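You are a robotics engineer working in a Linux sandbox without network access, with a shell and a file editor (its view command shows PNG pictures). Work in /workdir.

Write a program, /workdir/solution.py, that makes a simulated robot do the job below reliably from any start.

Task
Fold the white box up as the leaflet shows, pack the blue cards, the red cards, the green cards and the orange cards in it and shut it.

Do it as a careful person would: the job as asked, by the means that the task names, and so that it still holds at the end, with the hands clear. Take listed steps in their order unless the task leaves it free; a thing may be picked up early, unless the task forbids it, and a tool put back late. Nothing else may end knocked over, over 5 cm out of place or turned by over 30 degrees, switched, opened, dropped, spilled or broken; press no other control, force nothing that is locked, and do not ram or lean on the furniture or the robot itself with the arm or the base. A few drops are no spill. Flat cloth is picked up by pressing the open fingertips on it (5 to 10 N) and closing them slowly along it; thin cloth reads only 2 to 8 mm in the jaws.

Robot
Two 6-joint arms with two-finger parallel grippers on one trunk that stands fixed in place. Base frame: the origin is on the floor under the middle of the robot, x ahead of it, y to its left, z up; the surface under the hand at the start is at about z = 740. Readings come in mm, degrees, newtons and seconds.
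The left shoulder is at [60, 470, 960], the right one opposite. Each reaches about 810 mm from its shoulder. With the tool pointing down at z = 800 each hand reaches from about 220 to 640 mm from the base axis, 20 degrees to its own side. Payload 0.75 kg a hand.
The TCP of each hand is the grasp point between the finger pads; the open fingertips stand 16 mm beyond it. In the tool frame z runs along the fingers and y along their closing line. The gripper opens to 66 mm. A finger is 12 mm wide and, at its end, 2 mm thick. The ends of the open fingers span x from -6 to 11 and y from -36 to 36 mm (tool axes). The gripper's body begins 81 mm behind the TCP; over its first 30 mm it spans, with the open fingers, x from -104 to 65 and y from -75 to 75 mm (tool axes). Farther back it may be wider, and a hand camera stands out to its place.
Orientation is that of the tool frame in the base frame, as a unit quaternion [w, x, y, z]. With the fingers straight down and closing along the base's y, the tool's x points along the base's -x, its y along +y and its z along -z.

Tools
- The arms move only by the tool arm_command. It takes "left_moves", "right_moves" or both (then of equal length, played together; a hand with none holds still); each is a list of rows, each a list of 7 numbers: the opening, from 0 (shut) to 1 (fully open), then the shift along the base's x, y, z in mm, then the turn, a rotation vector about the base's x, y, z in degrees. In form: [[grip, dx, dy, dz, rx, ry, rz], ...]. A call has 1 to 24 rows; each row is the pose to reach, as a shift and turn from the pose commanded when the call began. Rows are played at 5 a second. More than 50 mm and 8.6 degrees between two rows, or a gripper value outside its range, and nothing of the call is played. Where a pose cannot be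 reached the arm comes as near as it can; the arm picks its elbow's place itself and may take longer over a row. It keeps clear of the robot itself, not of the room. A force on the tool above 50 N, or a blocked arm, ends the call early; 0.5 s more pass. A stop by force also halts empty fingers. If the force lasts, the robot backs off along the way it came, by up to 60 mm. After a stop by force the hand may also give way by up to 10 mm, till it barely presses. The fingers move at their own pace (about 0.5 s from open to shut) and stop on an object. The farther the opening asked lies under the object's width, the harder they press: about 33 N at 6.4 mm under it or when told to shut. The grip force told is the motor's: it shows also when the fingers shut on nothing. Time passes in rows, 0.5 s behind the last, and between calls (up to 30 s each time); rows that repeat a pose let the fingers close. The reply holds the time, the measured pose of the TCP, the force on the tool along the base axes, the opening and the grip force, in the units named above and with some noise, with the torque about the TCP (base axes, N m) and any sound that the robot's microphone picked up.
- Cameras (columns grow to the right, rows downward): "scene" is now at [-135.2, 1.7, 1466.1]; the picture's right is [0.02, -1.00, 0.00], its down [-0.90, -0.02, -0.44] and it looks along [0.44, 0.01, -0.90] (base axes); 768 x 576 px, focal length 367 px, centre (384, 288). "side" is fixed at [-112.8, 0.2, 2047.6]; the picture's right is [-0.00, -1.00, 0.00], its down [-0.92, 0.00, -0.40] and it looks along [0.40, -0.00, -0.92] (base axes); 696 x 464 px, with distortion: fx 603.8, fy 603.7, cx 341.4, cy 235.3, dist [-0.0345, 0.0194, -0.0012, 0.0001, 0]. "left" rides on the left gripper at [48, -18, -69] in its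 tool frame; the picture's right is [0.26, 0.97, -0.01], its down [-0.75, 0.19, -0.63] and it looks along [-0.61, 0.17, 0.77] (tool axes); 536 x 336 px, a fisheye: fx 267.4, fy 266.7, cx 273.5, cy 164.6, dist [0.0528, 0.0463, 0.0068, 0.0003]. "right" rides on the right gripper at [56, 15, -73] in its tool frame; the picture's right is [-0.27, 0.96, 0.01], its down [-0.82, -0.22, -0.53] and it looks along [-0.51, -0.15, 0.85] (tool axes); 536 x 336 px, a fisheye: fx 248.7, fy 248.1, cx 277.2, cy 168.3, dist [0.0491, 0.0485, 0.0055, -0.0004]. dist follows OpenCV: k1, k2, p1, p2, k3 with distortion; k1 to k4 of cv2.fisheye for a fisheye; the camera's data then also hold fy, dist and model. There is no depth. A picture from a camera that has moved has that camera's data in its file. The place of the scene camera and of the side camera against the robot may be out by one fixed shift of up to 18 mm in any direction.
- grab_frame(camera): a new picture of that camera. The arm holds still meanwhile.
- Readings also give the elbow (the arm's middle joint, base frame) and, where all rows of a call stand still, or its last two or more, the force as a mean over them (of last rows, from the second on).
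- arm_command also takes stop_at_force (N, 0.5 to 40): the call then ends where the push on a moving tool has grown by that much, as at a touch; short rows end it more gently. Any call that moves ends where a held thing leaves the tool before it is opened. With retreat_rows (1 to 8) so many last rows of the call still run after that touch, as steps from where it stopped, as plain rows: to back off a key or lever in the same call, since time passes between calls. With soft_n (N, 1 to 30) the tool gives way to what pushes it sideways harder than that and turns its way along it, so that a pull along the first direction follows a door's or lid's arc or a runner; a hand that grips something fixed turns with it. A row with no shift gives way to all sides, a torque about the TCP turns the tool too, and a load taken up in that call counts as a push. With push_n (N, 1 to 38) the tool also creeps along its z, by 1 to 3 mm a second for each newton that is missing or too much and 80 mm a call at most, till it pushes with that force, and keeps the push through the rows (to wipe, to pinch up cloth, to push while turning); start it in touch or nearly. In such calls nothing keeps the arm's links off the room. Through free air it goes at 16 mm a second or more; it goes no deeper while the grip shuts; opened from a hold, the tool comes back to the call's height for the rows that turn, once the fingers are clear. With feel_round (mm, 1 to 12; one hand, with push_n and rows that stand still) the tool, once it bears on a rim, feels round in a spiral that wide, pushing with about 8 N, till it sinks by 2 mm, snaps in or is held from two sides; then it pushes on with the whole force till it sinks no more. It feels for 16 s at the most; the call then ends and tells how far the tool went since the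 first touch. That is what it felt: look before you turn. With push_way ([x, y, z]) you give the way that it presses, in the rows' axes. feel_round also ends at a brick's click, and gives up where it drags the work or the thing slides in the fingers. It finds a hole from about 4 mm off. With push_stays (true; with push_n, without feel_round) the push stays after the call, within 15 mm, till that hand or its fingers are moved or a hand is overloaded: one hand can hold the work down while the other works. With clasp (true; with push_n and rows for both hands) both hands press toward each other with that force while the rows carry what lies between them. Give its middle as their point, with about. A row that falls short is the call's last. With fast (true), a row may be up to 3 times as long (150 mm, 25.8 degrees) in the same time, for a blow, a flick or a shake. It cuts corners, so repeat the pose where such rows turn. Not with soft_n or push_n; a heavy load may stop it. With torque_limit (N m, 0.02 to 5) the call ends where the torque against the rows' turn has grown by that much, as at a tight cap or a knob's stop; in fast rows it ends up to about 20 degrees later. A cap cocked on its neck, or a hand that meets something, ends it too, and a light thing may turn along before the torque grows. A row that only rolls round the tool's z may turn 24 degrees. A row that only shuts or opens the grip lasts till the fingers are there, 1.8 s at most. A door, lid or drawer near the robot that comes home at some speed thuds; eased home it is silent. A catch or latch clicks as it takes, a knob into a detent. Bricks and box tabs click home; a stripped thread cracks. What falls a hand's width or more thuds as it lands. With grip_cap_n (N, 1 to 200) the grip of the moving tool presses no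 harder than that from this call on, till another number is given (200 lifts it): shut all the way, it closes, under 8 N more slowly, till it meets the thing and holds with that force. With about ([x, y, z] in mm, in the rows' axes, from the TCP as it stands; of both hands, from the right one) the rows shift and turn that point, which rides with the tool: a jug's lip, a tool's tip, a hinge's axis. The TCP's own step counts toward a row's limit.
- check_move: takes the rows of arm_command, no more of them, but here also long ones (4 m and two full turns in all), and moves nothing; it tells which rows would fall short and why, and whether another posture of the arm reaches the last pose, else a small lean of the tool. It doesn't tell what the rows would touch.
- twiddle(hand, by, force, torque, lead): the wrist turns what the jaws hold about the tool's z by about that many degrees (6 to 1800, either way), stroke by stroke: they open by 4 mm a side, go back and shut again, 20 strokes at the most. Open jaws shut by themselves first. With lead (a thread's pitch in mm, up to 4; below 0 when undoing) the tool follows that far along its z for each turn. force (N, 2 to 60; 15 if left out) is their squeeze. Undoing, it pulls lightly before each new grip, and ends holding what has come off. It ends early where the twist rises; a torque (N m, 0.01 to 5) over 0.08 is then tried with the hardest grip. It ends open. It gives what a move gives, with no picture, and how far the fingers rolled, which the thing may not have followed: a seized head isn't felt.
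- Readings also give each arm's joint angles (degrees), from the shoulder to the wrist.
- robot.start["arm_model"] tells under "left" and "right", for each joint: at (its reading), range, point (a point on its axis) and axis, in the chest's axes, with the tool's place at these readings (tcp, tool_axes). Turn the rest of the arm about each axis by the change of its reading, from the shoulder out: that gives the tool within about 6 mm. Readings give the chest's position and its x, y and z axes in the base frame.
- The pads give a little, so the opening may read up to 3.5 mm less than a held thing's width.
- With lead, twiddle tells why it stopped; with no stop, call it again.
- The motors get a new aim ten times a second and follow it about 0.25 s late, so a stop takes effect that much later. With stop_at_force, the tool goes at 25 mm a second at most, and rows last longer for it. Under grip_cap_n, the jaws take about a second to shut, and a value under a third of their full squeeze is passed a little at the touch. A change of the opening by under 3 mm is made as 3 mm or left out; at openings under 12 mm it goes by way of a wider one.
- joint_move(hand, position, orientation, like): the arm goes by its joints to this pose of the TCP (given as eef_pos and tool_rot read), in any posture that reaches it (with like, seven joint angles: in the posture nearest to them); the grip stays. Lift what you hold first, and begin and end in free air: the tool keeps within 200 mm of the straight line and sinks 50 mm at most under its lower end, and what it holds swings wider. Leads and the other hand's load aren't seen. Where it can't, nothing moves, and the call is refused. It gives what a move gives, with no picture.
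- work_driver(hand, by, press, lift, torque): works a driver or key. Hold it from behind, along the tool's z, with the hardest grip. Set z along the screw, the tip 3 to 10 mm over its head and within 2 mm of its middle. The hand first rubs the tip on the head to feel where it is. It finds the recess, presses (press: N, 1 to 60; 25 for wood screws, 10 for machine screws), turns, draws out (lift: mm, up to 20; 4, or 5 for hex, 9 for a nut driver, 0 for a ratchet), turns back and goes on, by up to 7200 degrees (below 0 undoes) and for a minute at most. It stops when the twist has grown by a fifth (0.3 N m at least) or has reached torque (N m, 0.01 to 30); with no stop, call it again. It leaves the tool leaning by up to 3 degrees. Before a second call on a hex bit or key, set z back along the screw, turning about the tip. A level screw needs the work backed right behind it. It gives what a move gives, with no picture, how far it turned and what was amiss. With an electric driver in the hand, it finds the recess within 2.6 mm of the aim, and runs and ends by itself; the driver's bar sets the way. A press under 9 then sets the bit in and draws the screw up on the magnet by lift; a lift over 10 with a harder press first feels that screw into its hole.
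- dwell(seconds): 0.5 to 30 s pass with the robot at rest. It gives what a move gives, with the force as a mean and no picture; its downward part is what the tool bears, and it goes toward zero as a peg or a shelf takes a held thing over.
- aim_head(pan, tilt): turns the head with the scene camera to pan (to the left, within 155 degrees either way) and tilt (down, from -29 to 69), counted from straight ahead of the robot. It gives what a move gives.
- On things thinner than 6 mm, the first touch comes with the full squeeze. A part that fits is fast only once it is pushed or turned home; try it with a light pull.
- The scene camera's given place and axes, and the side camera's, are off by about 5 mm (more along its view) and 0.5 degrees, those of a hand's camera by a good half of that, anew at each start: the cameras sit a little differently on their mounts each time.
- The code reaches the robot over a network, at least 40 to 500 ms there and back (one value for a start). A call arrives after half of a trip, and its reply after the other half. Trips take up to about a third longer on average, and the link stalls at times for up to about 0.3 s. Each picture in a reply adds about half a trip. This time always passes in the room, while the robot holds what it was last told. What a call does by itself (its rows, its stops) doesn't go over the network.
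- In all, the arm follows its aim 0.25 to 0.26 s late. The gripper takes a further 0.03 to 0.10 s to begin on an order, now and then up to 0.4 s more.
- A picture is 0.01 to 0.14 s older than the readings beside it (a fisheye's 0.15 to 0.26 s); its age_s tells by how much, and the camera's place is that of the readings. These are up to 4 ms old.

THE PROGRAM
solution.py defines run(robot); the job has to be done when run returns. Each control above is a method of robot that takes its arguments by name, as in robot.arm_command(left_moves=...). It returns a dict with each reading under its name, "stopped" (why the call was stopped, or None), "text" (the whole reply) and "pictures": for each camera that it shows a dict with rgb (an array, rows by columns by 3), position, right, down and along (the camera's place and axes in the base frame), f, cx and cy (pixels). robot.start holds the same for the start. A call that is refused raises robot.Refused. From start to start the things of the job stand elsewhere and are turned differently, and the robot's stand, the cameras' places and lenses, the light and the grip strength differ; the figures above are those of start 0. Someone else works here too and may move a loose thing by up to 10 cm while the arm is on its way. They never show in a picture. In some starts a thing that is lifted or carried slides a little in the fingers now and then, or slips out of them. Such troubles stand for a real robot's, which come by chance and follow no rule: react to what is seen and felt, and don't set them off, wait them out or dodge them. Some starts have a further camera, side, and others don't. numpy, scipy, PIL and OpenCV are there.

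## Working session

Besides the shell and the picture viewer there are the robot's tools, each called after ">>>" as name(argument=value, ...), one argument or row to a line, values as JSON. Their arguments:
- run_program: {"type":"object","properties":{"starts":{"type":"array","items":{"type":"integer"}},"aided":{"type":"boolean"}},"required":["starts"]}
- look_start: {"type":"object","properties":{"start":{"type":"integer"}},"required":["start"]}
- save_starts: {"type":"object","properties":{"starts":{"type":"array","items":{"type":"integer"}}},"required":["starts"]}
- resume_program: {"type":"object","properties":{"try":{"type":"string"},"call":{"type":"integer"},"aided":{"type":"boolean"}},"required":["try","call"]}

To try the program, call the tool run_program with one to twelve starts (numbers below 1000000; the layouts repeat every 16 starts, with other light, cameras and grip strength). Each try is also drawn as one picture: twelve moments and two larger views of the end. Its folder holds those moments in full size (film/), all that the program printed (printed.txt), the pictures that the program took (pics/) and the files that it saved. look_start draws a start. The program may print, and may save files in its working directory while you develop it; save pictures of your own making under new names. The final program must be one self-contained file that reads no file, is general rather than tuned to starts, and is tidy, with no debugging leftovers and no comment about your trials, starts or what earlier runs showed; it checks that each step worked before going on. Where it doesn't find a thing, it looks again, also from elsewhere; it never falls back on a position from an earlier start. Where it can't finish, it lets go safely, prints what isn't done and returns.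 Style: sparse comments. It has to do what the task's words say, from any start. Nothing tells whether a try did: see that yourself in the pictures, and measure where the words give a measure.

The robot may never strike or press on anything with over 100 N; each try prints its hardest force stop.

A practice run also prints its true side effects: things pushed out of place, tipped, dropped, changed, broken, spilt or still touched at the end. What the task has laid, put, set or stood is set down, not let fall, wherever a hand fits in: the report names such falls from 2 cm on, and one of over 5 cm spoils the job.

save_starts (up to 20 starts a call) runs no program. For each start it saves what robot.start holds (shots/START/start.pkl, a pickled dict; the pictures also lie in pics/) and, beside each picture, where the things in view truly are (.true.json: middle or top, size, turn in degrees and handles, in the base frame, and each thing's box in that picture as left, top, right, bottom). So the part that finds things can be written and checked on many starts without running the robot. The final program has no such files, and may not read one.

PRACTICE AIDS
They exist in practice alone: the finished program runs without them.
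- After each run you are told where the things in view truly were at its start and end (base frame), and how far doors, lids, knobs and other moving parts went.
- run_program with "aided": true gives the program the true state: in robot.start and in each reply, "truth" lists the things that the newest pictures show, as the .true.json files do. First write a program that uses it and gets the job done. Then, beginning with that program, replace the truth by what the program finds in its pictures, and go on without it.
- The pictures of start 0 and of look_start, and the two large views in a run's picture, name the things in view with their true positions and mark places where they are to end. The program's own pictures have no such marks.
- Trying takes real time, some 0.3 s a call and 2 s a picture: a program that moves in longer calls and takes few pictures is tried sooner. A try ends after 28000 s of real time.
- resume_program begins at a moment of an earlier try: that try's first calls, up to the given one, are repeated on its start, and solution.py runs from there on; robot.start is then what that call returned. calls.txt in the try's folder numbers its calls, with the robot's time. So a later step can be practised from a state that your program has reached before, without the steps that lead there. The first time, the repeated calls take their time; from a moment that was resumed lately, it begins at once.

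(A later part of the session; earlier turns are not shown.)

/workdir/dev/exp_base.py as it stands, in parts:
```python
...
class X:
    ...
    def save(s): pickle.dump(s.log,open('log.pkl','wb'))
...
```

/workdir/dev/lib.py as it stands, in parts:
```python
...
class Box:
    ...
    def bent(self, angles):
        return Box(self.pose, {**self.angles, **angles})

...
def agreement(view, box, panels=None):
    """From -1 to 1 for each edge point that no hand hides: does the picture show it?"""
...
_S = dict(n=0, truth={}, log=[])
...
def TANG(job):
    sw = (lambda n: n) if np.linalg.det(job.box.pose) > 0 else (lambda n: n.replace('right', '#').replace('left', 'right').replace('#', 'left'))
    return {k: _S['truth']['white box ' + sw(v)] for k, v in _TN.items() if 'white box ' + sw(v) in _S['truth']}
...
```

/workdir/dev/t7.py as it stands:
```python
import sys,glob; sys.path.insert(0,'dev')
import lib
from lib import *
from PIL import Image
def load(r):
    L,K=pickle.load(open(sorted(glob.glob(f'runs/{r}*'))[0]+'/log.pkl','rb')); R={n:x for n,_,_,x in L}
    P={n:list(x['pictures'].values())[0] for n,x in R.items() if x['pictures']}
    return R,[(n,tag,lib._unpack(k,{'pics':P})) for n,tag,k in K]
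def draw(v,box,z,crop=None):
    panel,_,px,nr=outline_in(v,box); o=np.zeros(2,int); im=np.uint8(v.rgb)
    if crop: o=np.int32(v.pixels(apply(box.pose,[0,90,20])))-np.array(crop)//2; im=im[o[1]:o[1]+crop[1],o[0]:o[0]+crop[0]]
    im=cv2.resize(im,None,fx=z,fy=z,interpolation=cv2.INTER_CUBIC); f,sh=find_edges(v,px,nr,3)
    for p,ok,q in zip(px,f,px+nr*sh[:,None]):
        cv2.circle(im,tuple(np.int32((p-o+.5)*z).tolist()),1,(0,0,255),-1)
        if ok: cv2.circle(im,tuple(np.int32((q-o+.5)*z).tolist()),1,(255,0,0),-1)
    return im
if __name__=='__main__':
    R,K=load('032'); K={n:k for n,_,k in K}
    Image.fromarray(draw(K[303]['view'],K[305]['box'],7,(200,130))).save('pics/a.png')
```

>>> run_program(
  starts=[1,4,11,16,2,13],
  aided=true,
)

```text
start 1: the program ran to its end; ended at 676 s after 315 calls; force stops 0; side effects: none; picture: runs/042_start1/film.png
truly, at the start (base frame, mm): white box middle [463.0, -113.0, 746.0], turned 6.0 degrees; blue cards middle [418.0, 276.0, 753.0], turned -55.0 degrees; white box inside top [463.0, -112.0, 748.0], turned 6.0 degrees; red cards middle [442.0, -388.0, 753.0], turned 84.0 degrees; green cards middle [610.0, 339.0, 753.0], turned -167.0 degrees; orange cards middle [533.0, -365.0, 753.0], turned -89.0 degrees; white box left lid wing middle [320.0, 83.0, 746.0], turned to 0.0 degrees (shut 90.0, open 0.0); white box lid middle [441.0, 93.0, 746.0], turned to 0.0 degrees (shut 90.0, open 0.0); white box lid flap middle [431.0, 189.0, 746.0], turned to 0.0 degrees (shut 90.0, open 0.0); white box left back ear middle [322.0, -22.0, 746.0], turned to 0.0 degrees (shut 90.0, open 0.0); white box back wall middle [452.0, -8.0, 746.0], turned to -0.0 degrees (shut 90.0, open 0.0);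 white box left front ear middle [344.0, -234.0, 746.0], turned to -0.0 degrees (shut 90.0, open 0.0); white box right lid wing middle [561.0, 109.0, 746.0], turned to 0.0 degrees (shut 90.0, open 0.0); white box left side middle [333.0, -127.0, 746.0], turned to 0.0 degrees (shut 90.0, open 0.0); white box wall top middle [477.0, -247.0, 746.0], turned to -0.0 degrees (shut 90.0, open 0.0); white box front wall middle [474.0, -219.0, 746.0], turned to -0.0 degrees (shut 90.0, open 0.0)
truly, at the end (base frame, mm): white box middle [406.0, -74.0, 746.0], turned 3.0 degrees; blue cards middle [416.0, 357.0, 753.0], turned 1.0 degrees; white box inside top [406.0, -73.0, 748.0], turned 3.0 degrees; red cards middle [442.0, -388.0, 753.0], turned 84.0 degrees; green cards middle [610.0, 339.0, 753.0], turned -167.0 degrees; orange cards middle [546.0, -366.0, 753.0], turned -180.0 degrees; white box lid flap middle [390.0, 229.0, 746.0], turned to 0.0 degrees (shut 90.0, open 0.0); white box lid middle [395.0, 133.0, 746.0], turned to 0.0 degrees (shut 90.0, open 0.0); white box inner wall middle [412.0, -175.0, 813.0], turned to 10.0 degrees (shut 90.0, open 0.0); white box wall top middle [412.0, -186.0, 788.0], turned to 53.1 degrees (shut 90.0, open 0.0); white box right lid wing middle [516.0, 142.0, 746.0], turned to 0.0 degrees (shut 90.0, open 0.0); white box front wall middle [411.0, -171.0, 765.0], turned to 51.2 degrees (shut 90.0, open 0.0); white box left lid wing middle [274.0, 129.0, 746.0], turned to 0.0 degrees (shut 90.0, open 0.0); white box right front ear middle [500.0, -148.0, 780.0], turned to 89.6 degrees (shut 90.0, open 0.0); white box left front ear middle [323.0, -158.0, 779.0], turned to 87.8 degrees (shut 90.0, open 0.0); white box back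 wall middle [400.0, 32.0, 746.0], turned to -0.0 degrees (shut 90.0, open 0.0)
truly, parts that move: white box left lid wing turns from 90 (shut) to 0 (open) degrees: 0 at the start, 0 to 0 on the way, 0 at the end; white box lid turns from 90 (shut) to 0 (open) degrees: 0 at the start, -0.3 to 0 on the way, 0 at the end; white box lid flap turns from 90 (shut) to 0 (open) degrees: 0 at the start, 0 to 0 on the way, 0 at the end; white box left back ear turns from 90 (shut) to 0 (open) degrees: 0 at the start, -12 to 172 on the way, 84.1 at the end; white box back wall turns from 90 (shut) to 0 (open) degrees: -0 at the start, -0.2 to 0.9 on the way, -0 at the end; white box left front ear turns from 90 (shut) to 0 (open) degrees: -0 at the start, -1.4 to 172 on the way, 87.8 at the end; white box right lid wing turns from 90 (shut) to 0 (open) degrees: 0 at the start, 0 to 0 on the way, 0 at the end; white box left side turns from 90 (shut) to 0 (open) degrees: 0 at the start, 0 to 134.8 on the way, 69 at the end
EXC

start 4: the program ran to its end; ended at 877 s after 463 calls; force stops 0; side effects: none; picture: runs/042_start4/film.png
truly, at the start (base frame, mm): white box middle [426.0, 64.0, 740.0], turned 176.0 degrees; blue cards middle [304.0, -374.0, 748.0], turned 161.0 degrees; white box inside top [426.0, 63.0, 742.0], turned 176.0 degrees; red cards middle [570.0, 404.0, 748.0], turned -108.0 degrees; green cards middle [307.0, 354.0, 748.0], turned -109.0 degrees; orange cards middle [437.0, -316.0, 748.0], turned -20.0 degrees; white box right front ear middle [303.0, 181.0, 740.0], turned to -0.0 degrees (shut 90.0, open 0.0); white box wall top middle [435.0, 198.0, 740.0], turned to -0.0 degrees (shut 90.0, open 0.0); white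 box front wall middle [434.0, 170.0, 740.0], turned to -0.0 degrees (shut 90.0, open 0.0); white box inner wall middle [437.0, 225.0, 740.0], turned to -0.0 degrees (shut 90.0, open 0.0); white box right lid wing middle [291.0, -137.0, 740.0], turned to 0.0 degrees (shut 90.0, open 0.0); white box lid middle [412.0, -142.0, 740.0], turned to 0.0 degrees (shut 90.0, open 0.0); white box right back ear middle [288.0, -32.0, 740.0], turned to 0.0 degrees (shut 90.0, open 0.0); white box right side middle [295.0, 73.0, 740.0], turned to 0.0 degrees (shut 90.0, open 0.0); white box lid flap middle [405.0, -239.0, 740.0], turned to 0.0 degrees (shut 90.0, open 0.0); white box back wall middle [419.0, -42.0, 740.0], turned to -0.0 degrees (shut 90.0, open 0.0)
truly, at the end (base frame, mm): white box middle [362.0, 106.0, 740.0], turned -175.0 degrees; blue cards middle [314.0, 90.0, 751.0], turned 94.0 degrees; white box inside top [362.0, 104.0, 742.0], turned -175.0 degrees; red cards middle [391.0, 98.0, 751.0], turned 97.0 degrees; green cards middle [377.0, 98.0, 768.0], turned -81.0 degrees; orange cards middle [308.0, 84.0, 768.0], turned 95.0 degrees; white box wall top middle [355.0, 184.0, 790.0], turned to 80.8 degrees (shut 90.0, open 0.0); white box right front ear middle [278.0, 177.0, 765.0], turned to 89.6 degrees (shut 90.0, open 0.0); white box lid flap middle [388.0, -177.0, 807.0], turned to 60.5 degrees (shut 90.0, open 0.0); white box front wall middle [355.0, 187.0, 765.0], turned to 89.5 degrees (shut 90.0, open 0.0); white box inner wall middle [355.0, 180.0, 766.0], turned to 98.2 degrees (shut 90.0, open 0.0); white box left front ear middle [433.0, 191.0, 765.0], turned to 89.6 degrees (shut 90.0, open 0.0); white box right lid wing middle [279.0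, -105.0, 789.0], turned to 89.6 degrees (shut 90.0, open 0.0); white box right side middle [256.0, 96.0, 765.0], turned to 89.6 degrees (shut 90.0, open 0.0); white box lid middle [381.0, -97.0, 770.0], turned to -1.2 degrees (shut 90.0, open 0.0); white box left side middle [469.0, 115.0, 765.0], turned to 88.8 degrees (shut 90.0, open 0.0)
truly, parts that move: white box right front ear turns from 90 (shut) to 0 (open) degrees: -0 at the start, -2.6 to 172 on the way, 89.6 at the end; white box wall top turns from 90 (shut) to 0 (open) degrees: -0 at the start, -0 to 97.3 on the way, 80.8 at the end; white box front wall turns from 90 (shut) to 0 (open) degrees: -0 at the start, -0 to 94.4 on the way, 89.5 at the end; white box inner wall turns from 90 (shut) to 0 (open) degrees: -0 at the start, -0 to 110.8 on the way, 98.2 at the end; white box right lid wing turns from 90 (shut) to 0 (open) degrees: 0 at the start, 0 to 172 on the way, 89.6 at the end; white box lid turns from 90 (shut) to 0 (open) degrees: 0 at the start, -1.2 to 13 on the way, -1.2 at the end; white box right back ear turns from 90 (shut) to 0 (open) degrees: 0 at the start, -13.3 to 172 on the way, 87 at the end; white box right side turns from 90 (shut) to 0 (open) degrees: 0 at the start, 0 to 135.7 on the way, 89.6 at the end
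laying the box ready: the orange cards are not between the fingers
DONE

start 11: the program ran to its end; ended at 583 s after 275 calls; force stops 0; side effects: none; picture: runs/042_start11/film.png
truly, at the start (base frame, mm): white box middle [444.0, -25.0, 751.0], turned -9.0 degrees; blue cards middle [711.0, 284.0, 759.0], turned -15.0 degrees; white box inside top [445.0, -23.0, 753.0], turned -9.0 degrees; red cards middle [461.0, -294.0, 759.0], turned -95.0 degrees; green cards middle [335.0, 339.0, 759.0], turned -119.0 degrees; orange cards middle [622.0, -263.0, 759.0], turned 171.0 degrees; white box left back ear middle [332.0, 101.0, 751.0], turned to 0.0 degrees (shut 90.0, open 0.0); white box left lid wing middle [359.0, 202.0, 751.0], turned to 0.0 degrees (shut 90.0, open 0.0); white box left side middle [315.0, -4.0, 751.0], turned to 0.0 degrees (shut 90.0, open 0.0); white box back wall middle [462.0, 80.0, 751.0], turned to -0.0 degrees (shut 90.0, open 0.0); white box lid middle [478.0, 179.0, 751.0], turned to 0.0 degrees (shut 90.0, open 0.0); white box left front ear middle [298.0, -110.0, 751.0], turned to -0.0 degrees (shut 90.0, open 0.0); white box wall top middle [422.0, -157.0, 751.0], turned to -0.0 degrees (shut 90.0, open 0.0); white box front wall middle [427.0, -130.0, 751.0], turned to -0.0 degrees (shut 90.0, open 0.0); white box inner wall middle [418.0, -184.0, 751.0], turned to -0.0 degrees (shut 90.0, open 0.0); white box lid flap middle [494.0, 275.0, 751.0], turned to 0.0 degrees (shut 90.0, open 0.0)
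truly, at the end (base frame, mm): white box middle [413.0, -125.0, 751.0], turned 0.0 degrees; blue cards middle [711.0, 284.0, 759.0], turned -15.0 degrees; white box inside top [413.0, -124.0, 753.0], turned 0.0 degrees; red cards middle [385.0, -349.0, 759.0], turned -93.0 degrees; green cards middle [336.0, 364.0, 759.0], turned -180.0 degrees; orange cards middle [622.0, -263.0, 759.0], turned 171.0 degrees; white box inner wall middle [412.0, -231.0, 817.0], turned to 54.5 degrees (shut 90.0, open 0.0); white box wall top middle [412.0, -239.0, 792.0], turned to 8.8 degrees (shut 90.0, open 0.0); white box lid flap middle [414.0, 179.0, 751.0], turned to 0.0 degrees (shut 90.0, open 0.0); white box front wall middle [413.0, -222.0, 770.0], turned to 51.2 degrees (shut 90.0, open 0.0); white box right front ear middle [501.0, -203.0, 785.0], turned to 91.5 degrees (shut 90.0, open 0.0); white box left front ear middle [325.0, -202.0, 785.0], turned to 91.7 degrees (shut 90.0, open 0.0); white box lid middle [413.0, 82.0, 751.0], turned to 0.0 degrees (shut 90.0, open 0.0); white box right lid wing middle [534.0, 85.0, 751.0], turned to 0.0 degrees (shut 90.0, open 0.0); white box left lid wing middle [293.0, 85.0, 751.0], turned to 0.0 degrees (shut 90.0, open 0.0); white box right side middle [528.0, -126.0, 774.0], turned to 68.8 degrees (shut 90.0, open 0.0)
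truly, parts that move: white box left back ear turns from 90 (shut) to 0 (open) degrees: 0 at the start, -12.7 to 172 on the way, 80.6 at the end; white box left lid wing turns from 90 (shut) to 0 (open) degrees: 0 at the start, 0 to 0 on the way, 0 at the end; white box left side turns from 90 (shut) to 0 (open) degrees: 0 at the start, -0.6 to 135 on the way, 69.2 at the end; white box back wall turns from 90 (shut) to 0 (open) degrees: -0 at the start, -0.2 to 0.1 on the way, -0 at the end; white box lid turns from 90 (shut) to 0 (open) degrees: 0 at the start, -0.1 to 0.1 on the way, 0 at the end; white box left front ear turns from 90 (shut) to 0 (open) degrees: -0 at the start, -1.3 to 172 on the way, 91.7 at the end; white box wall top turns from 90 (shut) to 0 (open) degrees: -0 at the start, -0 to 21.2 on the way, 8.8 at the end; white box front wall turns from 90 (shut) to 0 (open) degrees: -0 at the start, -0 to 95.1 on the way, 51.2 at the end
laying the box ready: the red cards were moved
EXC

start 16: the program ran to its end; ended at 158 s after 90 calls; force stops 3, the hardest at 55 N; side effects: none; picture: runs/042_start16/film.png
truly, at the start (base frame, mm): white box middle [396.0, -119.0, 742.0], turned -13.0 degrees; blue cards middle [296.0, -354.0, 750.0], turned 15.0 degrees; white box inside top [396.0, -117.0, 743.0], turned -13.0 degrees; red cards middle [373.0, 264.0, 750.0], turned -36.0 degrees; green cards middle [515.0, -391.0, 750.0], turned -160.0 degrees; orange cards middle [445.0, 348.0, 750.0], turned 169.0 degrees; white box left lid wing middle [327.0, 114.0, 742.0], turned to 0.0 degrees (shut 90.0, open 0.0); white box right front ear middle [498.0, -254.0, 742.0], turned to -0.0 degrees (shut 90.0, open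 0.0); white box inner wall middle [358.0, -276.0, 742.0], turned to -0.0 degrees (shut 90.0, open 0.0); white box left back ear middle [293.0, 14.0, 742.0], turned to 0.0 degrees (shut 90.0, open 0.0); white box lid middle [444.0, 83.0, 742.0], turned to 0.0 degrees (shut 90.0, open 0.0); white box wall top middle [365.0, -250.0, 742.0], turned to -0.0 degrees (shut 90.0, open 0.0); white box front wall middle [371.0, -222.0, 742.0], turned to -0.0 degrees (shut 90.0, open 0.0); white box back wall middle [420.0, -16.0, 742.0], turned to -0.0 degrees (shut 90.0, open 0.0); white box lid flap middle [466.0, 177.0, 742.0], turned to 0.0 degrees (shut 90.0, open 0.0); white box right side middle [523.0, -149.0, 742.0], turned to 0.0 degrees (shut 90.0, open 0.0)
truly, at the end (base frame, mm): white box middle [396.0, -119.0, 742.0], turned -13.0 degrees; blue cards middle [281.0, -364.0, 750.0], turned 0.0 degrees; white box inside top [396.0, -117.0, 743.0], turned -13.0 degrees; red cards middle [323.0, 348.0, 750.0], turned 0.0 degrees; green cards middle [515.0, -391.0, 750.0], turned -160.0 degrees; orange cards middle [445.0, 348.0, 750.0], turned 169.0 degrees; white box lid flap middle [466.0, 177.0, 742.0], turned to 0.0 degrees (shut 90.0, open 0.0); white box inner wall middle [358.0, -276.0, 742.0], turned to -0.0 degrees (shut 90.0, open 0.0); white box wall top middle [365.0, -250.0, 742.0], turned to -0.0 degrees (shut 90.0, open 0.0); white box front wall middle [371.0, -222.0, 742.0], turned to -0.0 degrees (shut 90.0, open 0.0); white box lid middle [444.0, 83.0, 742.0], turned to 0.0 degrees (shut 90.0, open 0.0); white box left front ear middle [243.0, -193.0, 742.0], turned to -0.0 degrees (shut 90.0, open 0.0); white box right front ear middle [498.0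, -254.0, 742.0], turned to -0.0 degrees (shut 90.0, open 0.0); white box left lid wing middle [327.0, 114.0, 742.0], turned to 0.0 degrees (shut 90.0, open 0.0); white box right lid wing middle [562.0, 58.0, 742.0], turned to 0.0 degrees (shut 90.0, open 0.0); white box back wall middle [420.0, -16.0, 742.0], turned to -0.0 degrees (shut 90.0, open 0.0)
truly, parts that move: white box left lid wing turns from 90 (shut) to 0 (open) degrees: 0 at the start, 0 to 0 on the way, 0 at the end; white box right front ear turns from 90 (shut) to 0 (open) degrees: -0 at the start, -0 to -0 on the way, -0 at the end; white box inner wall turns from 90 (shut) to 0 (open) degrees: -0 at the start, -0 to -0 on the way, -0 at the end; white box left back ear turns from 90 (shut) to 0 (open) degrees: 0 at the start, 0 to 0 on the way, 0 at the end; white box lid turns from 90 (shut) to 0 (open) degrees: 0 at the start, 0 to 0 on the way, 0 at the end; white box wall top turns from 90 (shut) to 0 (open) degrees: -0 at the start, -0 to -0 on the way, -0 at the end; white box front wall turns from 90 (shut) to 0 (open) degrees: -0 at the start, -0 to -0 on the way, -0 at the end; white box back wall turns from 90 (shut) to 0 (open) degrees: -0 at the start, -0 to -0 on the way, -0 at the end
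laying the box ready: stopped in row 13 (right hand): the force on the tool passed its limit at 54 N (the readings are from after the stop); the commanded pose is now the measured one
laying the box ready: stopped in row 12 (right hand): the force on the tool passed its limit at 52 N (the readings are from after the stop); the commanded pose is now the measured one
laying the box ready: stopped in row 12 (right hand): the force on the tool passed its limit at 55 N (the readings are from after the stop); the commanded pose is now the measured one
EXC

start 2: the program ran to its end; ended at 111 s after 61 calls; force stops 3, the hardest at 52 N; side effects: none; picture: runs/042_start2/film.png
truly, at the start (base frame, mm): white box middle [397.0, -72.0, 749.0], turned 14.0 degrees; blue cards middle [385.0, -375.0, 757.0], turned 126.0 degrees; white box inside top [397.0, -70.0, 750.0], turned 14.0 degrees; red cards middle [650.0, -230.0, 757.0], turned 118.0 degrees; green cards middle [271.0, 359.0, 757.0], turned -46.0 degrees; orange cards middle [431.0, 387.0, 757.0], turned -110.0 degrees; white box left side middle [270.0, -104.0, 749.0], turned to 0.0 degrees (shut 90.0, open 0.0); white box left front ear middle [296.0, -208.0, 749.0], turned to -0.0 degrees (shut 90.0, open 0.0); white box front wall middle [423.0, -175.0, 749.0], turned to -0.0 degrees (shut 90.0, open 0.0); white box wall top middle [430.0, -202.0, 749.0], turned to -0.0 degrees (shut 90.0, open 0.0); white box inner wall middle [437.0, -229.0, 749.0], turned to -0.0 degrees (shut 90.0, open 0.0); white box left back ear middle [244.0, -2.0, 749.0], turned to 0.0 degrees (shut 90.0, open 0.0); white box back wall middle [371.0, 31.0, 749.0], turned to -0.0 degrees (shut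 90.0, open 0.0); white box right side middle [524.0, -40.0, 749.0], turned to 0.0 degrees (shut 90.0, open 0.0); white box right front ear middle [550.0, -144.0, 749.0], turned to -0.0 degrees (shut 90.0, open 0.0); white box left lid wing middle [228.0, 102.0, 749.0], turned to 0.0 degrees (shut 90.0, open 0.0)
truly, at the end (base frame, mm): white box middle [397.0, -71.0, 749.0], turned 14.0 degrees; blue cards middle [385.0, -375.0, 757.0], turned 126.0 degrees; white box inside top [396.0, -70.0, 750.0], turned 14.0 degrees; red cards middle [650.0, -230.0, 757.0], turned 118.0 degrees; green cards middle [271.0, 359.0, 757.0], turned -46.0 degrees; orange cards middle [431.0, 387.0, 757.0], turned -110.0 degrees; white box lid flap middle [322.0, 223.0, 749.0], turned to 0.0 degrees (shut 90.0, open 0.0); white box inner wall middle [436.0, -228.0, 749.0], turned to -0.0 degrees (shut 90.0, open 0.0); white box wall top middle [429.0, -202.0, 749.0], turned to -0.0 degrees (shut 90.0, open 0.0); white box front wall middle [422.0, -175.0, 749.0], turned to 0.0 degrees (shut 90.0, open 0.0); white box lid middle [346.0, 130.0, 749.0], turned to 0.0 degrees (shut 90.0, open 0.0); white box right front ear middle [550.0, -144.0, 749.0], turned to 0.0 degrees (shut 90.0, open 0.0); white box left front ear middle [296.0, -208.0, 749.0], turned to 0.0 degrees (shut 90.0, open 0.0); white box right lid wing middle [462.0, 162.0, 749.0], turned to 0.0 degrees (shut 90.0, open 0.0); white box left lid wing middle [228.0, 103.0, 749.0], turned to 0.0 degrees (shut 90.0, open 0.0); white box back wall middle [371.0, 32.0, 749.0], turned to -0.0 degrees (shut 90.0, open 0.0)
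truly, parts that move: white box left side turns from 90 (shut) to 0 (open) degrees: 0 at the start, 0 to 0 on the way, -0 at the end; white box left front ear turns from 90 (shut) to 0 (open) degrees: -0 at the start, -0 to -0 on the way, 0 at the end; white box front wall turns from 90 (shut) to 0 (open) degrees: -0 at the start, -0 to -0 on the way, 0 at the end; white box wall top turns from 90 (shut) to 0 (open) degrees: -0 at the start, -0 to -0 on the way, -0 at the end; white box inner wall turns from 90 (shut) to 0 (open) degrees: -0 at the start, -0 to -0 on the way, -0 at the end; white box left back ear turns from 90 (shut) to 0 (open) degrees: 0 at the start, 0 to 0 on the way, 0 at the end; white box back wall turns from 90 (shut) to 0 (open) degrees: -0 at the start, -0 to -0 on the way, -0 at the end; white box right side turns from 90 (shut) to 0 (open) degrees: 0 at the start, 0 to 0 on the way, 0 at the end
laying the box ready: stopped in row 12 (left hand): the force on the tool passed its limit at 52 N (the readings are from after the stop); the commanded pose is now the measured one
laying the box ready: stopped in row 11 (left hand): the force on the tool passed its limit at 50 N (the readings are from after the stop); the commanded pose is now the measured one
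laying the box ready: stopped in row 11 (left hand): the force on the tool passed its limit at 52 N (the readings are from after the stop); the commanded pose is now the measured one
EXC

start 13: the program ran to its end; ended at 250 s after 124 calls; force stops 0; side effects: none; picture: runs/042_start13/film.png
truly, at the start (base frame, mm): white box middle [459.0, -86.0, 737.0], turned -2.0 degrees; blue cards middle [580.0, 426.0, 745.0], turned 0.0 degrees; white box inside top [459.0, -84.0, 739.0], turned -2.0 degrees; red cards middle [684.0, -368.0, 745.0], turned -60.0 degrees; green cards middle [380.0, -359.0, 745.0], turned -142.0 degrees; orange cards middle [468.0, 308.0, 745.0], turned 147.0 degrees; white box inner wall middle [455.0, -247.0, 737.0], turned to -0.0 degrees (shut 90.0, open 0.0); white box wall top middle [455.0, -220.0, 737.0], turned to -0.0 degrees (shut 90.0, open 0.0); white box front wall middle [456.0, -192.0, 737.0], turned to -0.0 degrees (shut 90.0, open 0.0); white box right front ear middle [587.0, -197.0, 737.0], turned to -0.0 degrees (shut 90.0, open 0.0); white box left front ear middle [325.0, -189.0, 737.0], turned to -0.0 degrees (shut 90.0, open 0.0); white box left lid wing middle [345.0, 128.0, 737.0], turned to 0.0 degrees (shut 90.0, open 0.0); white box left back ear middle [331.0, 24.0, 737.0], turned to 0.0 degrees (shut 90.0, open 0.0); white box lid middle [465.0, 121.0, 737.0], turned to 0.0 degrees (shut 90.0, open 0.0); white box right side middle [590.0, -90.0, 737.0], turned to 0.0 degrees (shut 90.0, open 0.0); white box left side middle [328.0, -82.0, 737.0], turned to 0.0 degrees (shut 90.0, open 0.0)
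truly, at the end (base frame, mm): white box middle [424.0, -77.0, 737.0], turned -1.0 degrees; blue cards middle [580.0, 426.0, 745.0], turned 0.0 degrees; white box inside top [424.0, -75.0, 739.0], turned -1.0 degrees; red cards middle [684.0, -368.0, 745.0], turned -60.0 degrees; green cards middle [380.0, -359.0, 745.0], turned -142.0 degrees; orange cards middle [468.0, 308.0, 745.0], turned 147.0 degrees; white box lid flap middle [427.0, 227.0, 737.0], turned to -0.0 degrees (shut 90.0, open 0.0); white box inner wall middle [423.0, -239.0, 737.0], turned to -0.0 degrees (shut 90.0, open 0.0); white box wall top middle [423.0, -211.0, 737.0], turned to 0.0 degrees (shut 90.0, open 0.0); white box front wall middle [423.0, -183.0, 737.0], turned to -0.0 degrees (shut 90.0, open 0.0); white box left front ear middle [311.0, -184.0, 761.0], turned to -0.9 degrees (shut 90.0, open 0.0); white box lid middle [426.0, 130.0, 737.0], turned to -0.0 degrees (shut 90.0, open 0.0); white box right front ear middle [539.0, -186.0, 760.0], turned to -0.5 degrees (shut 90.0, open 0.0); white box right lid wing middle [547.0, 132.0, 737.0], turned to 0.0 degrees (shut 90.0, open 0.0); white box left lid wing middle [305.0, 134.0, 737.0], turned to -0.0 degrees (shut 90.0, open 0.0); white box left side middle [312.0, -76.0, 761.0], turned to 77.6 degrees (shut 90.0, open 0.0)
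truly, parts that move: white box inner wall turns from 90 (shut) to 0 (open) degrees: -0 at the start, -0 to -0 on the way, -0 at the end; white box wall top turns from 90 (shut) to 0 (open) degrees: -0 at the start, -0 to -0 on the way, 0 at the end; white box front wall turns from 90 (shut) to 0 (open) degrees: -0 at the start, -0 to -0 on the way, -0 at the end; white box right front ear turns from 90 (shut) to 0 (open) degrees: -0 at the start, -0.5 to -0 on the way, -0.5 at the end; white box left front ear turns from 90 (shut) to 0 (open) degrees: -0 at the start, -7.4 to -0 on the way, -0.9 at the end; white box left lid wing turns from 90 (shut) to 0 (open) degrees: 0 at the start, 0 to 0 on the way, -0 at the end; white box left back ear turns from 90 (shut) to 0 (open) degrees: 0 at the start, -7.4 to 0 on the way, -0.9 at the end; white box lid turns from 90 (shut) to 0 (open) degrees: 0 at the start, 0 to 0 on the way, -0 at the end
EXC
```

```bash
cd /workdir; ./tr 042_start2 finding 36 46; sed -n 36,44p runs/042_start2/calls.txt | tr '\n' ' '; W=130 R=042_start16 ./lg "TROUB" | head -1;  ./tr 042_start16 finding 66 72; W=170 R=042_start13 ./lg | tail -22
```

```text
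37  R(2 -160 68) g66 F(0 -1 2) L(-1 299 66) g66 F(1 -2 2) | (397 -72 749 14 0) 
39  R(-7 -151 7) g66 F(-4 0 0) L(-1 302 8) g66 F(1 -2 4) | 
40  r(-7 -151 7) g66 F(-5 0 2) l(-1 302 8) g66 F(2 -2 -3) | 
41  r(-6 -151 7) g66 F(7 2 -4) l(0 301 9) g66 F(1 -4 -4) | 
42  R(-6 -151 7) g66 F(6 1 -4) L(0 301 9) g66 F(1 -4 -4) | 
43  R(-7 -154 131) g66 F(0 0 -4) L(0 302 132) g66 F(-1 1 -4) | 
44  R(-218 -281 210) g66 F(4 2 1) L(-28 494 217) g66 F(4 -3 1) | 
46  R(-2 -160 66) g66 F(1 0 3) L(-1 304 66) g66 F(0 -2 4) | 
36 63.4 s grab_frame 37 67.3 s arm_command 38 67.6 s grab_frame 39 71.0 s arm_command 40 71.9 s joint_move 41 72.9 s joint_move 42 74.5 s arm_command 43 77.3 s arm_command 44 79.9 s arm_command ## runs/042_start16 01:10
66  R(0 -160 68) g64 F(1 0 3) L(1 301 69) g64 F(2 -1 2) | (396 -119 742 -13 0) 
68  R(-2 -161 5) g64 F(1 0 7) L(-12 299 11) g64 F(-7 2 2) | 
69  r(-2 -161 5) g64 F(0 -1 6) l(-12 299 11) g64 F(6 -2 -3) | 
70  r(-2 -160 6) g64 F(3 4 -3) l(-12 299 11) g64 F(6 -1 -4) | 
71  R(-2 -160 6) g64 F(3 3 -3) L(-12 299 11) g64 F(5 -2 -3) | 
72  R(-1 -160 132) g64 F(0 0 -3) L(-11 299 131) g64 F(-1 0 -5) | 
50 look [77, 96, 96] err 0.7 -0.1 y-0.6 | (426 -77 737 0 0) 
59 look [89, 97, 96] err 0.3 -0.9 y-0.4 | (424 -77 737 0 0) 
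59 == CKPT laying t=103 | 
64 in (153 -57 1) d(-4 -2 -1) F(22 1 -1) g66.1 | 
68 pried 3 4 (143 -57 32) d(-5 -2 1) F(24 4 5) g66.1 | Rside=38
70 located err 1.1 -0.9 y-0.4 fs-15| Rside=15
71 folded (79 -55 31) d(0 0 3) F(5 1 0) g24.0 | Rside=134
78 look [89, 96, 96] err 1.2 -0.9 y-0.4 | Rside=69
78 == CKPT farside t=142 | 
83 in (-157 45 -3) d(-1 -5 -5) F(-24 -10 5) g65.9 | 
90 pried 6 7 (-109 42 36) d(40 -8 8) F(-5 2 -5) g64.3 | Lside=91
92 located err 0.1 -0.3 y-0.7 ns-46| Lside=46
93 folded (-78 50 31) d(2 0 3) F(-7 -7 8) g24.0 | Lbe=-6 Lfe=-6 Lside=138
100 look [71, 90, 90] err 0.7 -0.5 y-0.8 ns-29| Lbe=-0 Lfe=-0 Lside=72
100 AGAIN folding the near side
105 folded (-76 49 32) d(3 -1 4) F(-9 -9 9) g24.3 | Lbe=-6 Lfe=-6 Lside=139
112 look [77, 90, 91] err 0.8 -0.5 y-0.8 ns-33| Lbe=-1 Lfe=-1 Lside=75
112 AGAIN folding the near side
117 folded (-76 49 32) d(4 -1 4) F(-8 -8 11) g24.2 | Lbe=-7 Lfe=-7 Lside=139
124 look [81, 90, 90] err 1.1 -0.6 y0.3 ns-36| Lbe=-1 Lfe=-1 Lside=78
124 AGAIN folding the near side
124 Traceback (most recent call last):  line 1685, in run main(job, RESUME and RESUME[0])  line 1725, in main job.insist(*s, tries=TRIES)  line 1274, in insist raise Unfi
```

```bash
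cd /workdir && cat > dev/t23.py <<'E'
# t23 RUN call hinge : look record at that call drawn with truth angles; score curve
import sys,time; sys.path.insert(0,'dev')
from t7 import *
R,K=load(sys.argv[1]); k=[k for n,tag,k in K if tag=='look' and n==int(sys.argv[2])][0]
J=object.__new__(Job); J.box=k['box']; lib._S['truth']=k['truth']; tb=J.box.bent({n:v['now'] for n,v in TANG(J).items()})
for h in sys.argv[3:]:
  for v in k['views']: print(' '.join('%d:%d/%d'%(a,agreement(v,tb.bent({h:a})).sum(),len(agreement(v,tb.bent({h:a})))) for a in range(36,96,4)))
ims=[draw(k['views'][0],tb,2.4,(280,175))]+[draw(v,tb,1.25)[::-1,::-1] for v in k['views'][1:]]
Image.fromarray(np.vstack([np.hstack([ims[1],ims[2]]),np.hstack([ims[0][:420,:670],ims[1]*0])])).save('pics/a.png')
E
python3 dev/t23.py 042_start13 100 'near side'
```

```text
36:268/348 40:271/373 44:262/372 48:229/369 52:220/372 56:218/373 60:255/341 64:272/319 68:252/341 72:203/390 76:203/395 80:200/400 84:198/402 88:201/400 92:201/398
36:70/281 40:71/281 44:72/279 48:74/277 52:74/277 56:74/280 60:80/282 64:85/282 68:87/281 72:84/283 76:67/286 80:59/290 84:51/295 88:47/294 92:44/293
36:171/278 40:170/278 44:168/280 48:166/282 52:164/284 56:163/282 60:162/283 64:159/284 68:158/285 72:182/287 76:182/287 80:159/294 84:158/291 88:156/293 92:152/297
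```

View /workdir/pics/a.png

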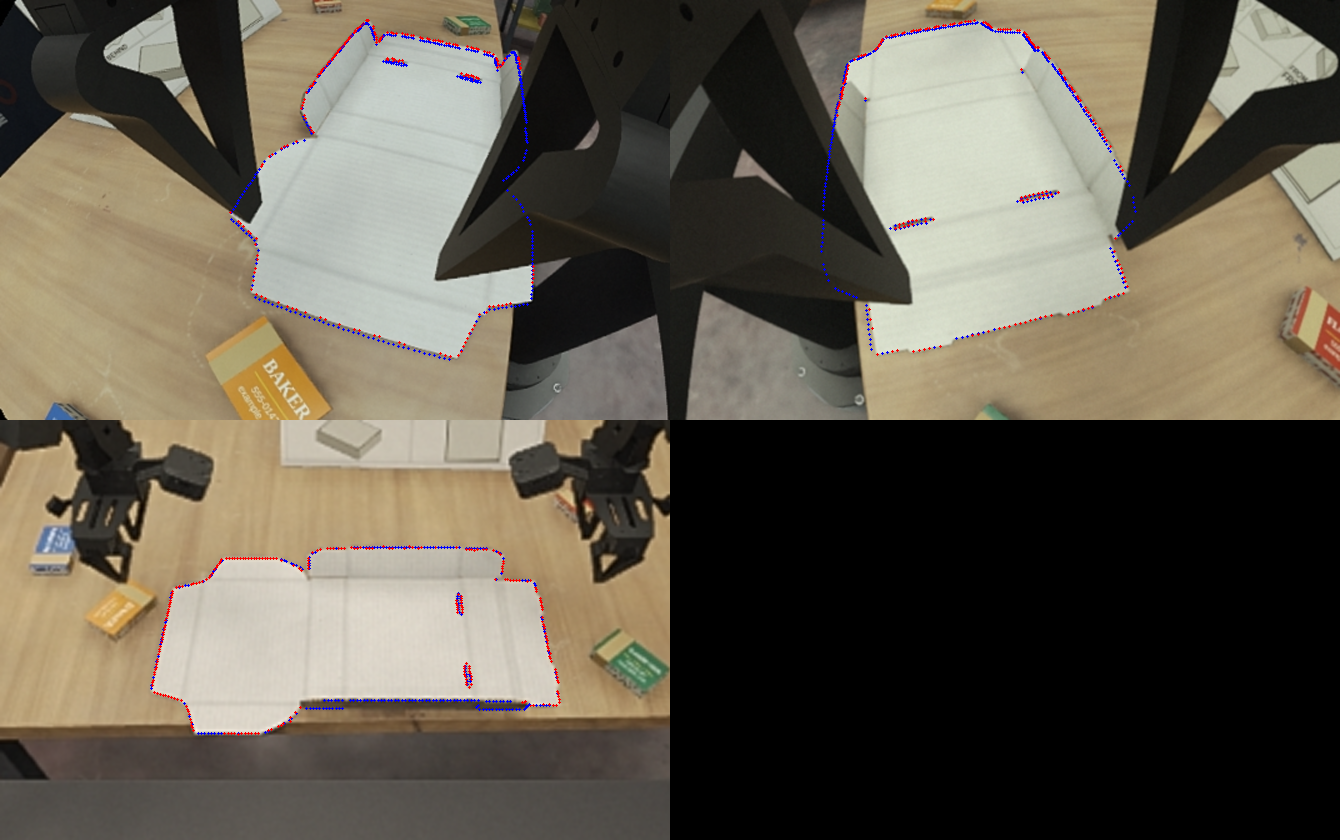

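```bash
cd /workdir && W=150 R=042_start1 ./lg | awk '/## runs.042_start13/{exit} /##/{p=0;print} /CKPT farbackear/{p=1} p' | grep -vE "packs|located|Traceback| down | shut | set "
```

```text
## runs/042_start1 01:11
180 == CKPT farbackear t=371 | 
185 in (0 -183 0) d(0 1 0) F(-4 -21 10) g66.0 | 
191 pried 5 4 (1 -161 44) d(1 8 1) F(2 -12 4) g65.1 | (418 -80 746 -2 0) inner=16 top=40
193 off (-2 -190 0) d(-1 -1 0) F(-1 -1 8) g63.8 | 
195 grip (3 -129 31) d(3 2 2) F(5 5 0) g2.0 | front=11 inner=12 top=66
196 carried (1 -70 72) d(1 -7 -5) F(-8 -13 -2) g2.0 | (417 -78 747 -3 1) front=93 inner=-3 Lfe=98 Rfe=98 top=15
204 look [79, 81, 61] err 0.3 0.3 y-0.7 | front=44 inner=4 Lfe=91 Rfe=92 top=31
204 == CKPT raising t=422 | 
219 look [75, 70, 51] err -0.1 0.5 y-0.9 | (423 -124 746 1 0) Lside=69
224 side (-113 24 6) d(-7 -1 1) F(-3 4 27) g1.8 | (417 -127 746 0 0) Lbe=86 Lside=90
228 corner (109 -60 40) d(3 -3 3) F(11 2 0) g64.0 | (417 -125 746 1 0) front=89 inner=7 Rside=92 top=47
229 level (52 -56 61) d(3 -2 5) F(-3 -4 9) g64.5 | inner=8 top=60
231 backed (59 -59 59) d(14 -9 6) F(9 -2 4) g37.0 | (421 -122 746 2 0) front=91 Lfe=94 Rfe=98 Rside=82 top=58
232 rolled (58 -56 48) d(20 -1 20) F(0 -5 20) g29.5 | inner=14 Lfe=98 Rside=91 top=90
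241 look [79, 53, 32] err 0.3 1.0 y-0.2 top+36 inner+97| (404 -65 746 3 0) front=51 inner=5 Lfe=88 Lside=69 Rfe=88 Rside=66 top=53
241 AGAIN locking the inner wall
256 look [71, 42, 59] err 0.4 1.6 y-0.5 top+11 inner+93| (423 -125 746 1 0) 
261 side (-112 23 6) d(-6 -2 1) F(-1 -2 24) g1.8 | (419 -128 746 1 0) Lbe=84 Lside=90
265 corner (109 -58 38) d(2 -1 2) F(13 2 -1) g66.0 | front=79 Rfe=92 Rside=92 top=67
266 level (50 -56 58) d(2 -2 2) F(-4 -3 6) g66.0 | front=77 inner=8 top=87
268 backed (49 -52 56) d(4 -3 2) F(7 1 0) g37.6 | front=83 Rfe=101 Rside=86 top=82
269 rolled (48 -48 45) d(10 5 16) F(-4 -6 20) g34.3 | front=89 inner=20 Rfe=107 Rside=92 top=85
278 look [84, 26, 46] err 1.3 1.2 y0.0 top+10 inner+90| (406 -77 746 3 0) front=51 inner=8 Lside=69 Rfe=92 Rside=66 top=53
278 AGAIN locking the inner wall
293 look [67, 38, 53] err 0.5 1.5 y-0.7 front-7 top+9 inner+90| (422 -125 746 1 0) 
298 side (-111 23 6) d(-5 -2 1) F(-2 1 24) g1.8 | (418 -128 746 0 0) Lside=90
302 corner (108 -58 38) d(1 -1 2) F(12 1 0) g66.0 | front=78 Rside=92 top=67
303 level (49 -56 57) d(1 -2 1) F(-5 -3 6) g66.0 | inner=12 top=87
305 backed (50 -52 55) d(5 -3 2) F(8 0 -1) g37.4 | front=84 Rfe=99 Rside=86 top=80
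306 rolled (49 -48 43) d(11 4 14) F(0 -3 16) g33.4 | front=90 inner=25 Lfe=90 Rfe=104 Rside=92 top=83
315 look [89, 48, 36] err 1.7 0.9 y-0.3 front-6 top+19 inner+88| (406 -74 746 3 0) front=51 inner=10 Lfe=88 Lside=69 Rfe=90 Rside=66 top=53
315 AGAIN locking the inner wall
## runs/042_start11 01:11
169 == CKPT farbackear t=346 | 
174 in (-1 -183 -1) d(-1 1 0) F(-9 -26 9) g66.0 | 
181 pried 6 4 (-1 -156 45) d(-1 14 2) F(1 -8 3) g66.0 | inner=49 top=16
183 off (-2 -192 0) d(-1 -1 0) F(-1 -2 12) g65.6 | 
185 grip (4 -135 30) d(4 -4 1) F(7 3 -3) g2.0 | front=9 inner=61 top=19
186 carried (3 -70 74) d(3 -8 -3) F(-7 -13 -2) g2.0 | front=95 inner=8 Lfe=103 Rfe=102 top=3
194 look [91, 75, 59] err 0.0 -0.2 y-0.1 top+15 inner-19 nfe+6| front=46 inner=27 Lfe=92 Rfe=91 top=6
194 == CKPT raising t=396 | 
209 look [78, 71, 60] err 0.2 0.7 y-0.2 top+14 inner-17| (423 -125 751 1 0) Lside=69
214 side (-108 26 6) d(-2 1 1) F(-2 3 28) g2.0 | Lbe=81 Lside=90
218 corner (110 -61 40) d(3 -4 4) F(13 2 0) g66.0 | front=90 inner=45 Rside=92 top=14
219 level (51 -57 63) d(3 -3 6) F(-2 -3 10) g66.0 | inner=60 top=21
221 backed (52 -52 61) d(7 -3 7) F(7 0 2) g37.2 | inner=63 Rfe=93 Rside=78
222 rolled (52 -53 50) d(14 1 21) F(-5 -7 22) g30.0 | inner=90 Lfe=99 Rside=80 top=16
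231 look [71, 55, 58] err 0.6 0.5 y-0.5 top+62 inner+46| (421 -126 751 1 0) front=50 inner=54 Lfe=88 Lside=69 Rfe=88 Rside=69 top=9
231 AGAIN locking the inner wall
236 side (-110 26 6) d(-4 1 1) F(-3 3 28) g2.0 | (419 -126 751 1 0) Lside=90
240 corner (108 -59 39) d(2 -2 3) F(14 3 0) g66.0 | front=78 inner=72 Lfe=89 Rfe=92 Rside=92 top=13
241 level (50 -56 58) d(2 -2 2) F(-4 -4 7) g66.0 | inner=90 top=16
243 backed (50 -52 56) d(5 -2 2) F(9 0 0) g38.4 | front=85 inner=85 Rfe=99 Rside=80 top=14
244 rolled (50 -46 50) d(12 5 21) F(-8 -8 24) g35.6 | front=92 inner=88 Lfe=134 Rfe=108 Rside=84
253 look [78, 58, 69] err -0.3 0.1 y-0.1 front-9 top+36 inner-32| (417 -125 751 0 0) front=51 inner=54 Lfe=92 Lside=69 Rfe=92 Rside=69 top=9
253 AGAIN locking the inner wall
258 side (-110 26 6) d(-4 1 1) F(-1 1 27) g2.4 | (415 -126 751 0 0) Lside=89
262 corner (109 -59 39) d(2 -2 3) F(5 -1 0) g66.0 | front=80 inner=70 Rside=92 top=12
263 level (51 -57 58) d(3 -3 2) F(-3 -3 7) g66.0 | inner=89 top=16
265 backed (51 -52 56) d(6 -2 2) F(8 1 -1) g37.6 | front=86 inner=85 Rfe=100 Rside=80 top=14
266 rolled (50 -48 50) d(12 5 21) F(-3 -4 24) g34.8 | front=92 inner=90 Lfe=129 Rfe=107 Rside=84 top=13
275 look [88, 58, 71] err 0.1 0.1 y-0.3 front-9 top+35 inner-32| (413 -125 751 0 0) front=51 inner=54 Lfe=92 Lside=69 Rfe=92 Rside=69 top=9
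275 AGAIN locking the inner wall
```

```bash
cd /workdir && W=150 R=042_start4 ./lg | grep -vE "located|adjust|sights|CKPT| in "
```

```text
## runs/042_start4 01:11
3 survey [430.9  68.3 749.1] -3.6 | (426 64 740 176 0) 
34 table [  0. 232.] [429.8  62.3 737.7] err 0.0 0.0 y0.2 | 
36 packs b(-1 3 -1 0) s1.8 r(-1 -3 3 0) s1.4 g(0 -2 -1 0) s1.4 o(-3 2 0 0) s1.5
36 grasp orange 0 -20.0 0.0 0
38 inspect 90 o(-70 31 0 1) s1.0
38 grasp orange 0 -20.0 0.0 0
40 inspect 90 o(-53 18 2 1) s1.0
40 grasp orange 0 -18.0 0.0 0
42 inspect 104 o(-52 18 1 0) s0.9
47 down (53 405 9) d(-2 -1 1) F(1 0 3) g66.0 | 
48 shut (52 405 8) d(-2 0 0) F(3 0 3) g0.0 | 
48 TROUBLE laying the box ready the orange cards are not between the fingers | 
50 AGAIN laying the box ready
52 packs b(-1 3 -1 0) s1.8 r(-2 -2 -2 0) s1.4 g(-1 -2 -1 0) s1.4 o(-3 0 0 0) s1.4
61 look [97, 98, 96] err 0.3 -0.1 y-0.3 | (414 74 740 180 0) 
75 pried 8 11 (141 -61 30) d(-9 -6 2) F(24 0 2) g66.0 | (409 75 740 -180 0) Lside=35
78 folded (80 -56 30) d(0 -1 2) F(9 4 1) g24.1 | (407 77 740 -179 0) Lside=132
85 look [98, 98, 93] err -0.1 0.4 y0.6 | Lside=66
95 pried 4 6 (-142 51 34) d(6 1 4) F(-18 -3 3) g66.0 | (408 74 740 -178 0) Rside=43
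98 folded (-79 50 28) d(0 0 1) F(-8 -6 5) g24.1 | (410 73 740 -178 0) Rbe=-3 Rfe=-3 Rside=136
105 look [58, 98, 93] err 0.3 0.4 y-0.3 | Rside=70
114 pinch (-105 -50 32) d(-2 -4 0) F(-7 -10 6) g8.9 | (410 75 740 -178 0) Rbe=-13 Rfe=172 Rside=81
121 look [82, 98, 91] err -0.3 -0.4 y-0.1 | Rbe=1 Rfe=91 Rside=66
130 pinch (-107 50 34) d(-3 4 1) F(-6 10 6) g6.9 | Rbe=172 Rside=83
137 look [91, 96, 87] err -0.3 -0.2 y-0.3 | (408 77 740 -178 0) Rbe=92 Rside=67
146 pinch (109 -55 36) d(5 -9 3) F(6 2 -1) g7.3 | Lbe=-7 Lfe=172 Lside=79
153 look [89, 90, 85] err -0.4 -0.0 y0.5 | Lbe=-0 Lfe=92 Lside=64
162 pinch (111 52 42) d(9 6 8) F(6 1 4) g8.9 | Lbe=172 Lside=79
169 look [89, 87, 87] err -0.1 -0.4 y-0.1 | Lbe=92 Lside=65
179 pried 4 4 (0 -161 42) d(0 12 4) F(0 -12 5) g66.0 | inner=35 top=22
181 off (-3 -194 -1) d(-1 -2 -1) F(-1 -1 5) g65.0 | 
183 grip (4 -129 29) d(4 2 0) F(8 7 0) g2.0 | (409 75 740 -179 0) front=23 inner=36 top=29
184 carried (0 -70 71) d(0 -8 -6) F(-8 -13 -1) g2.0 | (408 76 746 -178 4) back=4 front=94 inner=2 Lfe=100 Rfe=101 top=4
192 look [83, 70, 77] err -0.1 -0.5 y0.3 top+14 inner-13| (408 76 740 -178 0) back=0 front=45 inner=15 Lfe=92 Rfe=91 top=12
194 packs b(-1 4 -1 0) s1.8 r(-2 -3 -2 0) s1.4 g(0 -2 -1 0) s1.4 o(-3 0 0 0) s1.4
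207 look [70, 74, 71] err 0.8 0.1 y-0.3 top+11 inner-12| (412 132 740 180 0) Rside=71
212 side (-113 22 7) d(-7 -3 2) F(-3 4 27) g1.7 | (406 136 740 -180 0) Rbe=84 Rside=90
216 corner (111 -64 41) d(5 -7 5) F(14 1 0) g64.0 | (408 133 740 179 0) front=91 inner=24 Lside=92 Rfe=94 top=22
217 level (54 -59 64) d(6 -5 8) F(-5 -6 13) g65.0 | inner=30 top=34
218 corner (108 -64 37) d(1 -7 0) F(11 -2 -1) g65.0 | (406 135 741 180 0) inner=28 top=30
219 level (52 -59 61) d(3 -5 5) F(-4 -7 12) g65.3 | Lfe=94 top=45
221 backed (58 -60 62) d(13 -10 8) F(9 -4 3) g37.0 | (409 131 740 179 0) inner=23 Lfe=98 Lside=80 Rfe=108 top=40
222 rolled (50 -48 41) d(12 7 12) F(6 1 11) g29.0 | inner=35 Lfe=95 Lside=90 Rfe=98 Rside=92 top=84
233 flat (21 -78 8) d(1 0 2) F(-2 -1 0) g8.2 | (408 136 741 -179 0) inner=110 Lfe=90 Lside=88 Rfe=90 top=70
237 push 15 (19 -78 25) d(-1 0 4) F(-4 -1 22) g8.2 | Rside=90
238   !!  ['heard: click, click']
238 push 24 (19 -78 23) d(-1 0 2) F(-5 -3 28) g8.2 | inner=100 top=80
248 look [50, 84, 73] err -0.1 -1.0 y0.6 top-7 nbe-6| (413 135 740 -180 0) 
262 pried 8 13 (130 230 31) d(-7 5 3) F(24 0 5) g66.0 | (415 134 740 179 0) Lwing=39
265 folded (74 224 11) d(0 -1 4) F(0 1 12) g24.1 | Lwing=172
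272 look [57, 77, 71] err 0.8 -0.5 y0.2 top-20| (415 132 740 179 0) Lwing=90
274 packs b(-1 2 -1 0) s1.8 r(-1 -3 3 0) s1.4 g(0 -2 -1 0) s1.4 o(-1 1 0 0) s1.4
286 look [65, 79, 73] err 0.4 -0.0 y0.2 top-27| (399 171 740 180 0) 
298 pried 6 9 (-132 215 25) d(8 0 2) F(-20 4 -1) g66.0 | (405 173 740 -180 0) Rwing=31
301 folded (-78 212 9) d(-5 -3 4) F(-7 6 13) g24.8 | (410 175 740 -180 0) Rwing=172
308 look [47, 72, 70] err 0.7 -0.7 y0.3 top-28| Rwing=90
319 look [63, 76, 71] err -0.1 -0.3 y0.0 top-29 inner-6| (402 171 740 180 0) 
332 pried 7 9 (3 317 25) d(3 -4 3) F(-3 25 4) g66.0 | (401 171 740 -179 0) flap=32
335 folded (1 269 26) d(1 0 1) F(-5 8 5) g29.0 | flap=122
342 look [51, 78, 67] err -0.9 -1.3 y-0.1 top-25| flap=60
344 packs b(-1 2 -1 0) s1.8 r(-1 -3 3 0) s1.4 g(-1 -2 -1 0) s1.4 o(-3 1 0 0) s1.5
356 look [54, 79, 62] err -1.9 0.5 y0.4 top-30 inner-7| (400 27 740 -180 0) 
358 packs b(-1 3 -1 0) s1.8 r(-2 -2 -2 0) s1.4 g(-1 -2 -1 0) s1.4 o(-3 0 0 0) s1.4
358 grasp blue 32.5 -20.0 -89.6 20
360 inspect 211 b(-1 2 0 0) s1.9
365 down (-101 399 8) d(0 1 -1) F(-4 0 4) g63.7 | 
366 shut (-101 399 8) d(0 1 -1) F(-3 1 4) g50.2 | 
372 set (-41 -1 10) d(-1 1 0) F(-3 4 5) g50.2 | 
378 packs r(-2 -3 -2 0) s1.4 g(-1 -2 -1 0) s1.4 o(-3 1 0 0) s1.5
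378 grasp red 46.6 -110.0 90.4 15
380 inspect 167 r(2 -1 0 0) s1.5
385 down (175 -379 3) d(-2 -3 -1) F(-5 0 2) g66.0 | 
386 shut (177 -380 3) d(0 -4 -1) F(3 1 5) g50.2 | 
393 set (37 1 7) d(-3 -1 -2) F(-5 -5 5) g50.2 | 
399 packs g(-1 -2 -1 0) s1.4 o(-2 2 0 0) s1.5
399 grasp green 34.4 70.0 90.4 20
401 inspect 176 g(1 0 0 0) s1.6
403 down (-92 -326 2) d(-3 -1 -2) F(-2 -1 3) g64.4 | 
404 shut (-92 -326 2) d(-3 -1 -3) F(-1 0 5) g50.2 | 
409 set (39 1 23) d(-1 -2 -3) F(1 0 5) g50.2 | 
415 packs o(-2 2 0 0) s1.4
415 grasp orange 30.7 -20.0 90.4 -15
417 inspect 184 o(-2 -1 0 0) s1.6
422 down (105 391 9) d(1 0 0) F(-2 0 2) g64.4 | 
423 shut (106 392 9) d(1 1 0) F(0 0 4) g50.2 | 
428 set (-40 -6 29) d(0 -4 3) F(-3 5 8) g50.2 | 
437 look [57, 80, 58] err -0.7 0.4 y0.4 top-34 inner-9| 
443 raised (0 173 194) d(0 -2 -1) F(-8 8 -5) g1.7 | back=52 lid=12 flap=49 Rbe=87
446 free (0 269 134) d(0 -1 2) F(-1 0 -5) g60.4 | back=16 lid=-0 flap=60
452 ajar (9 0 92) d(9 14 -4) F(-7 15 0) g0.0 | (414 289 740 179 0) inner=98 lid=13 flap=71
454 tuck (0 -66 86) d(0 1 0) F(-5 -3 2) g0.0 | (401 301 740 179 0) back=24 lid=4
457 shut (1 -21 49) d(1 2 -5) F(-6 7 3) g0.0 | (403 327 740 179 0) back=14 lid=-1 flap=78
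462 look [0, -83, -26] err 392.9 -59.1 y-1.8 front+8 top-36 inner-7 back+78 lid+83 flap+27| (362 106 740 -175 0) flap=60
463 DONE
```

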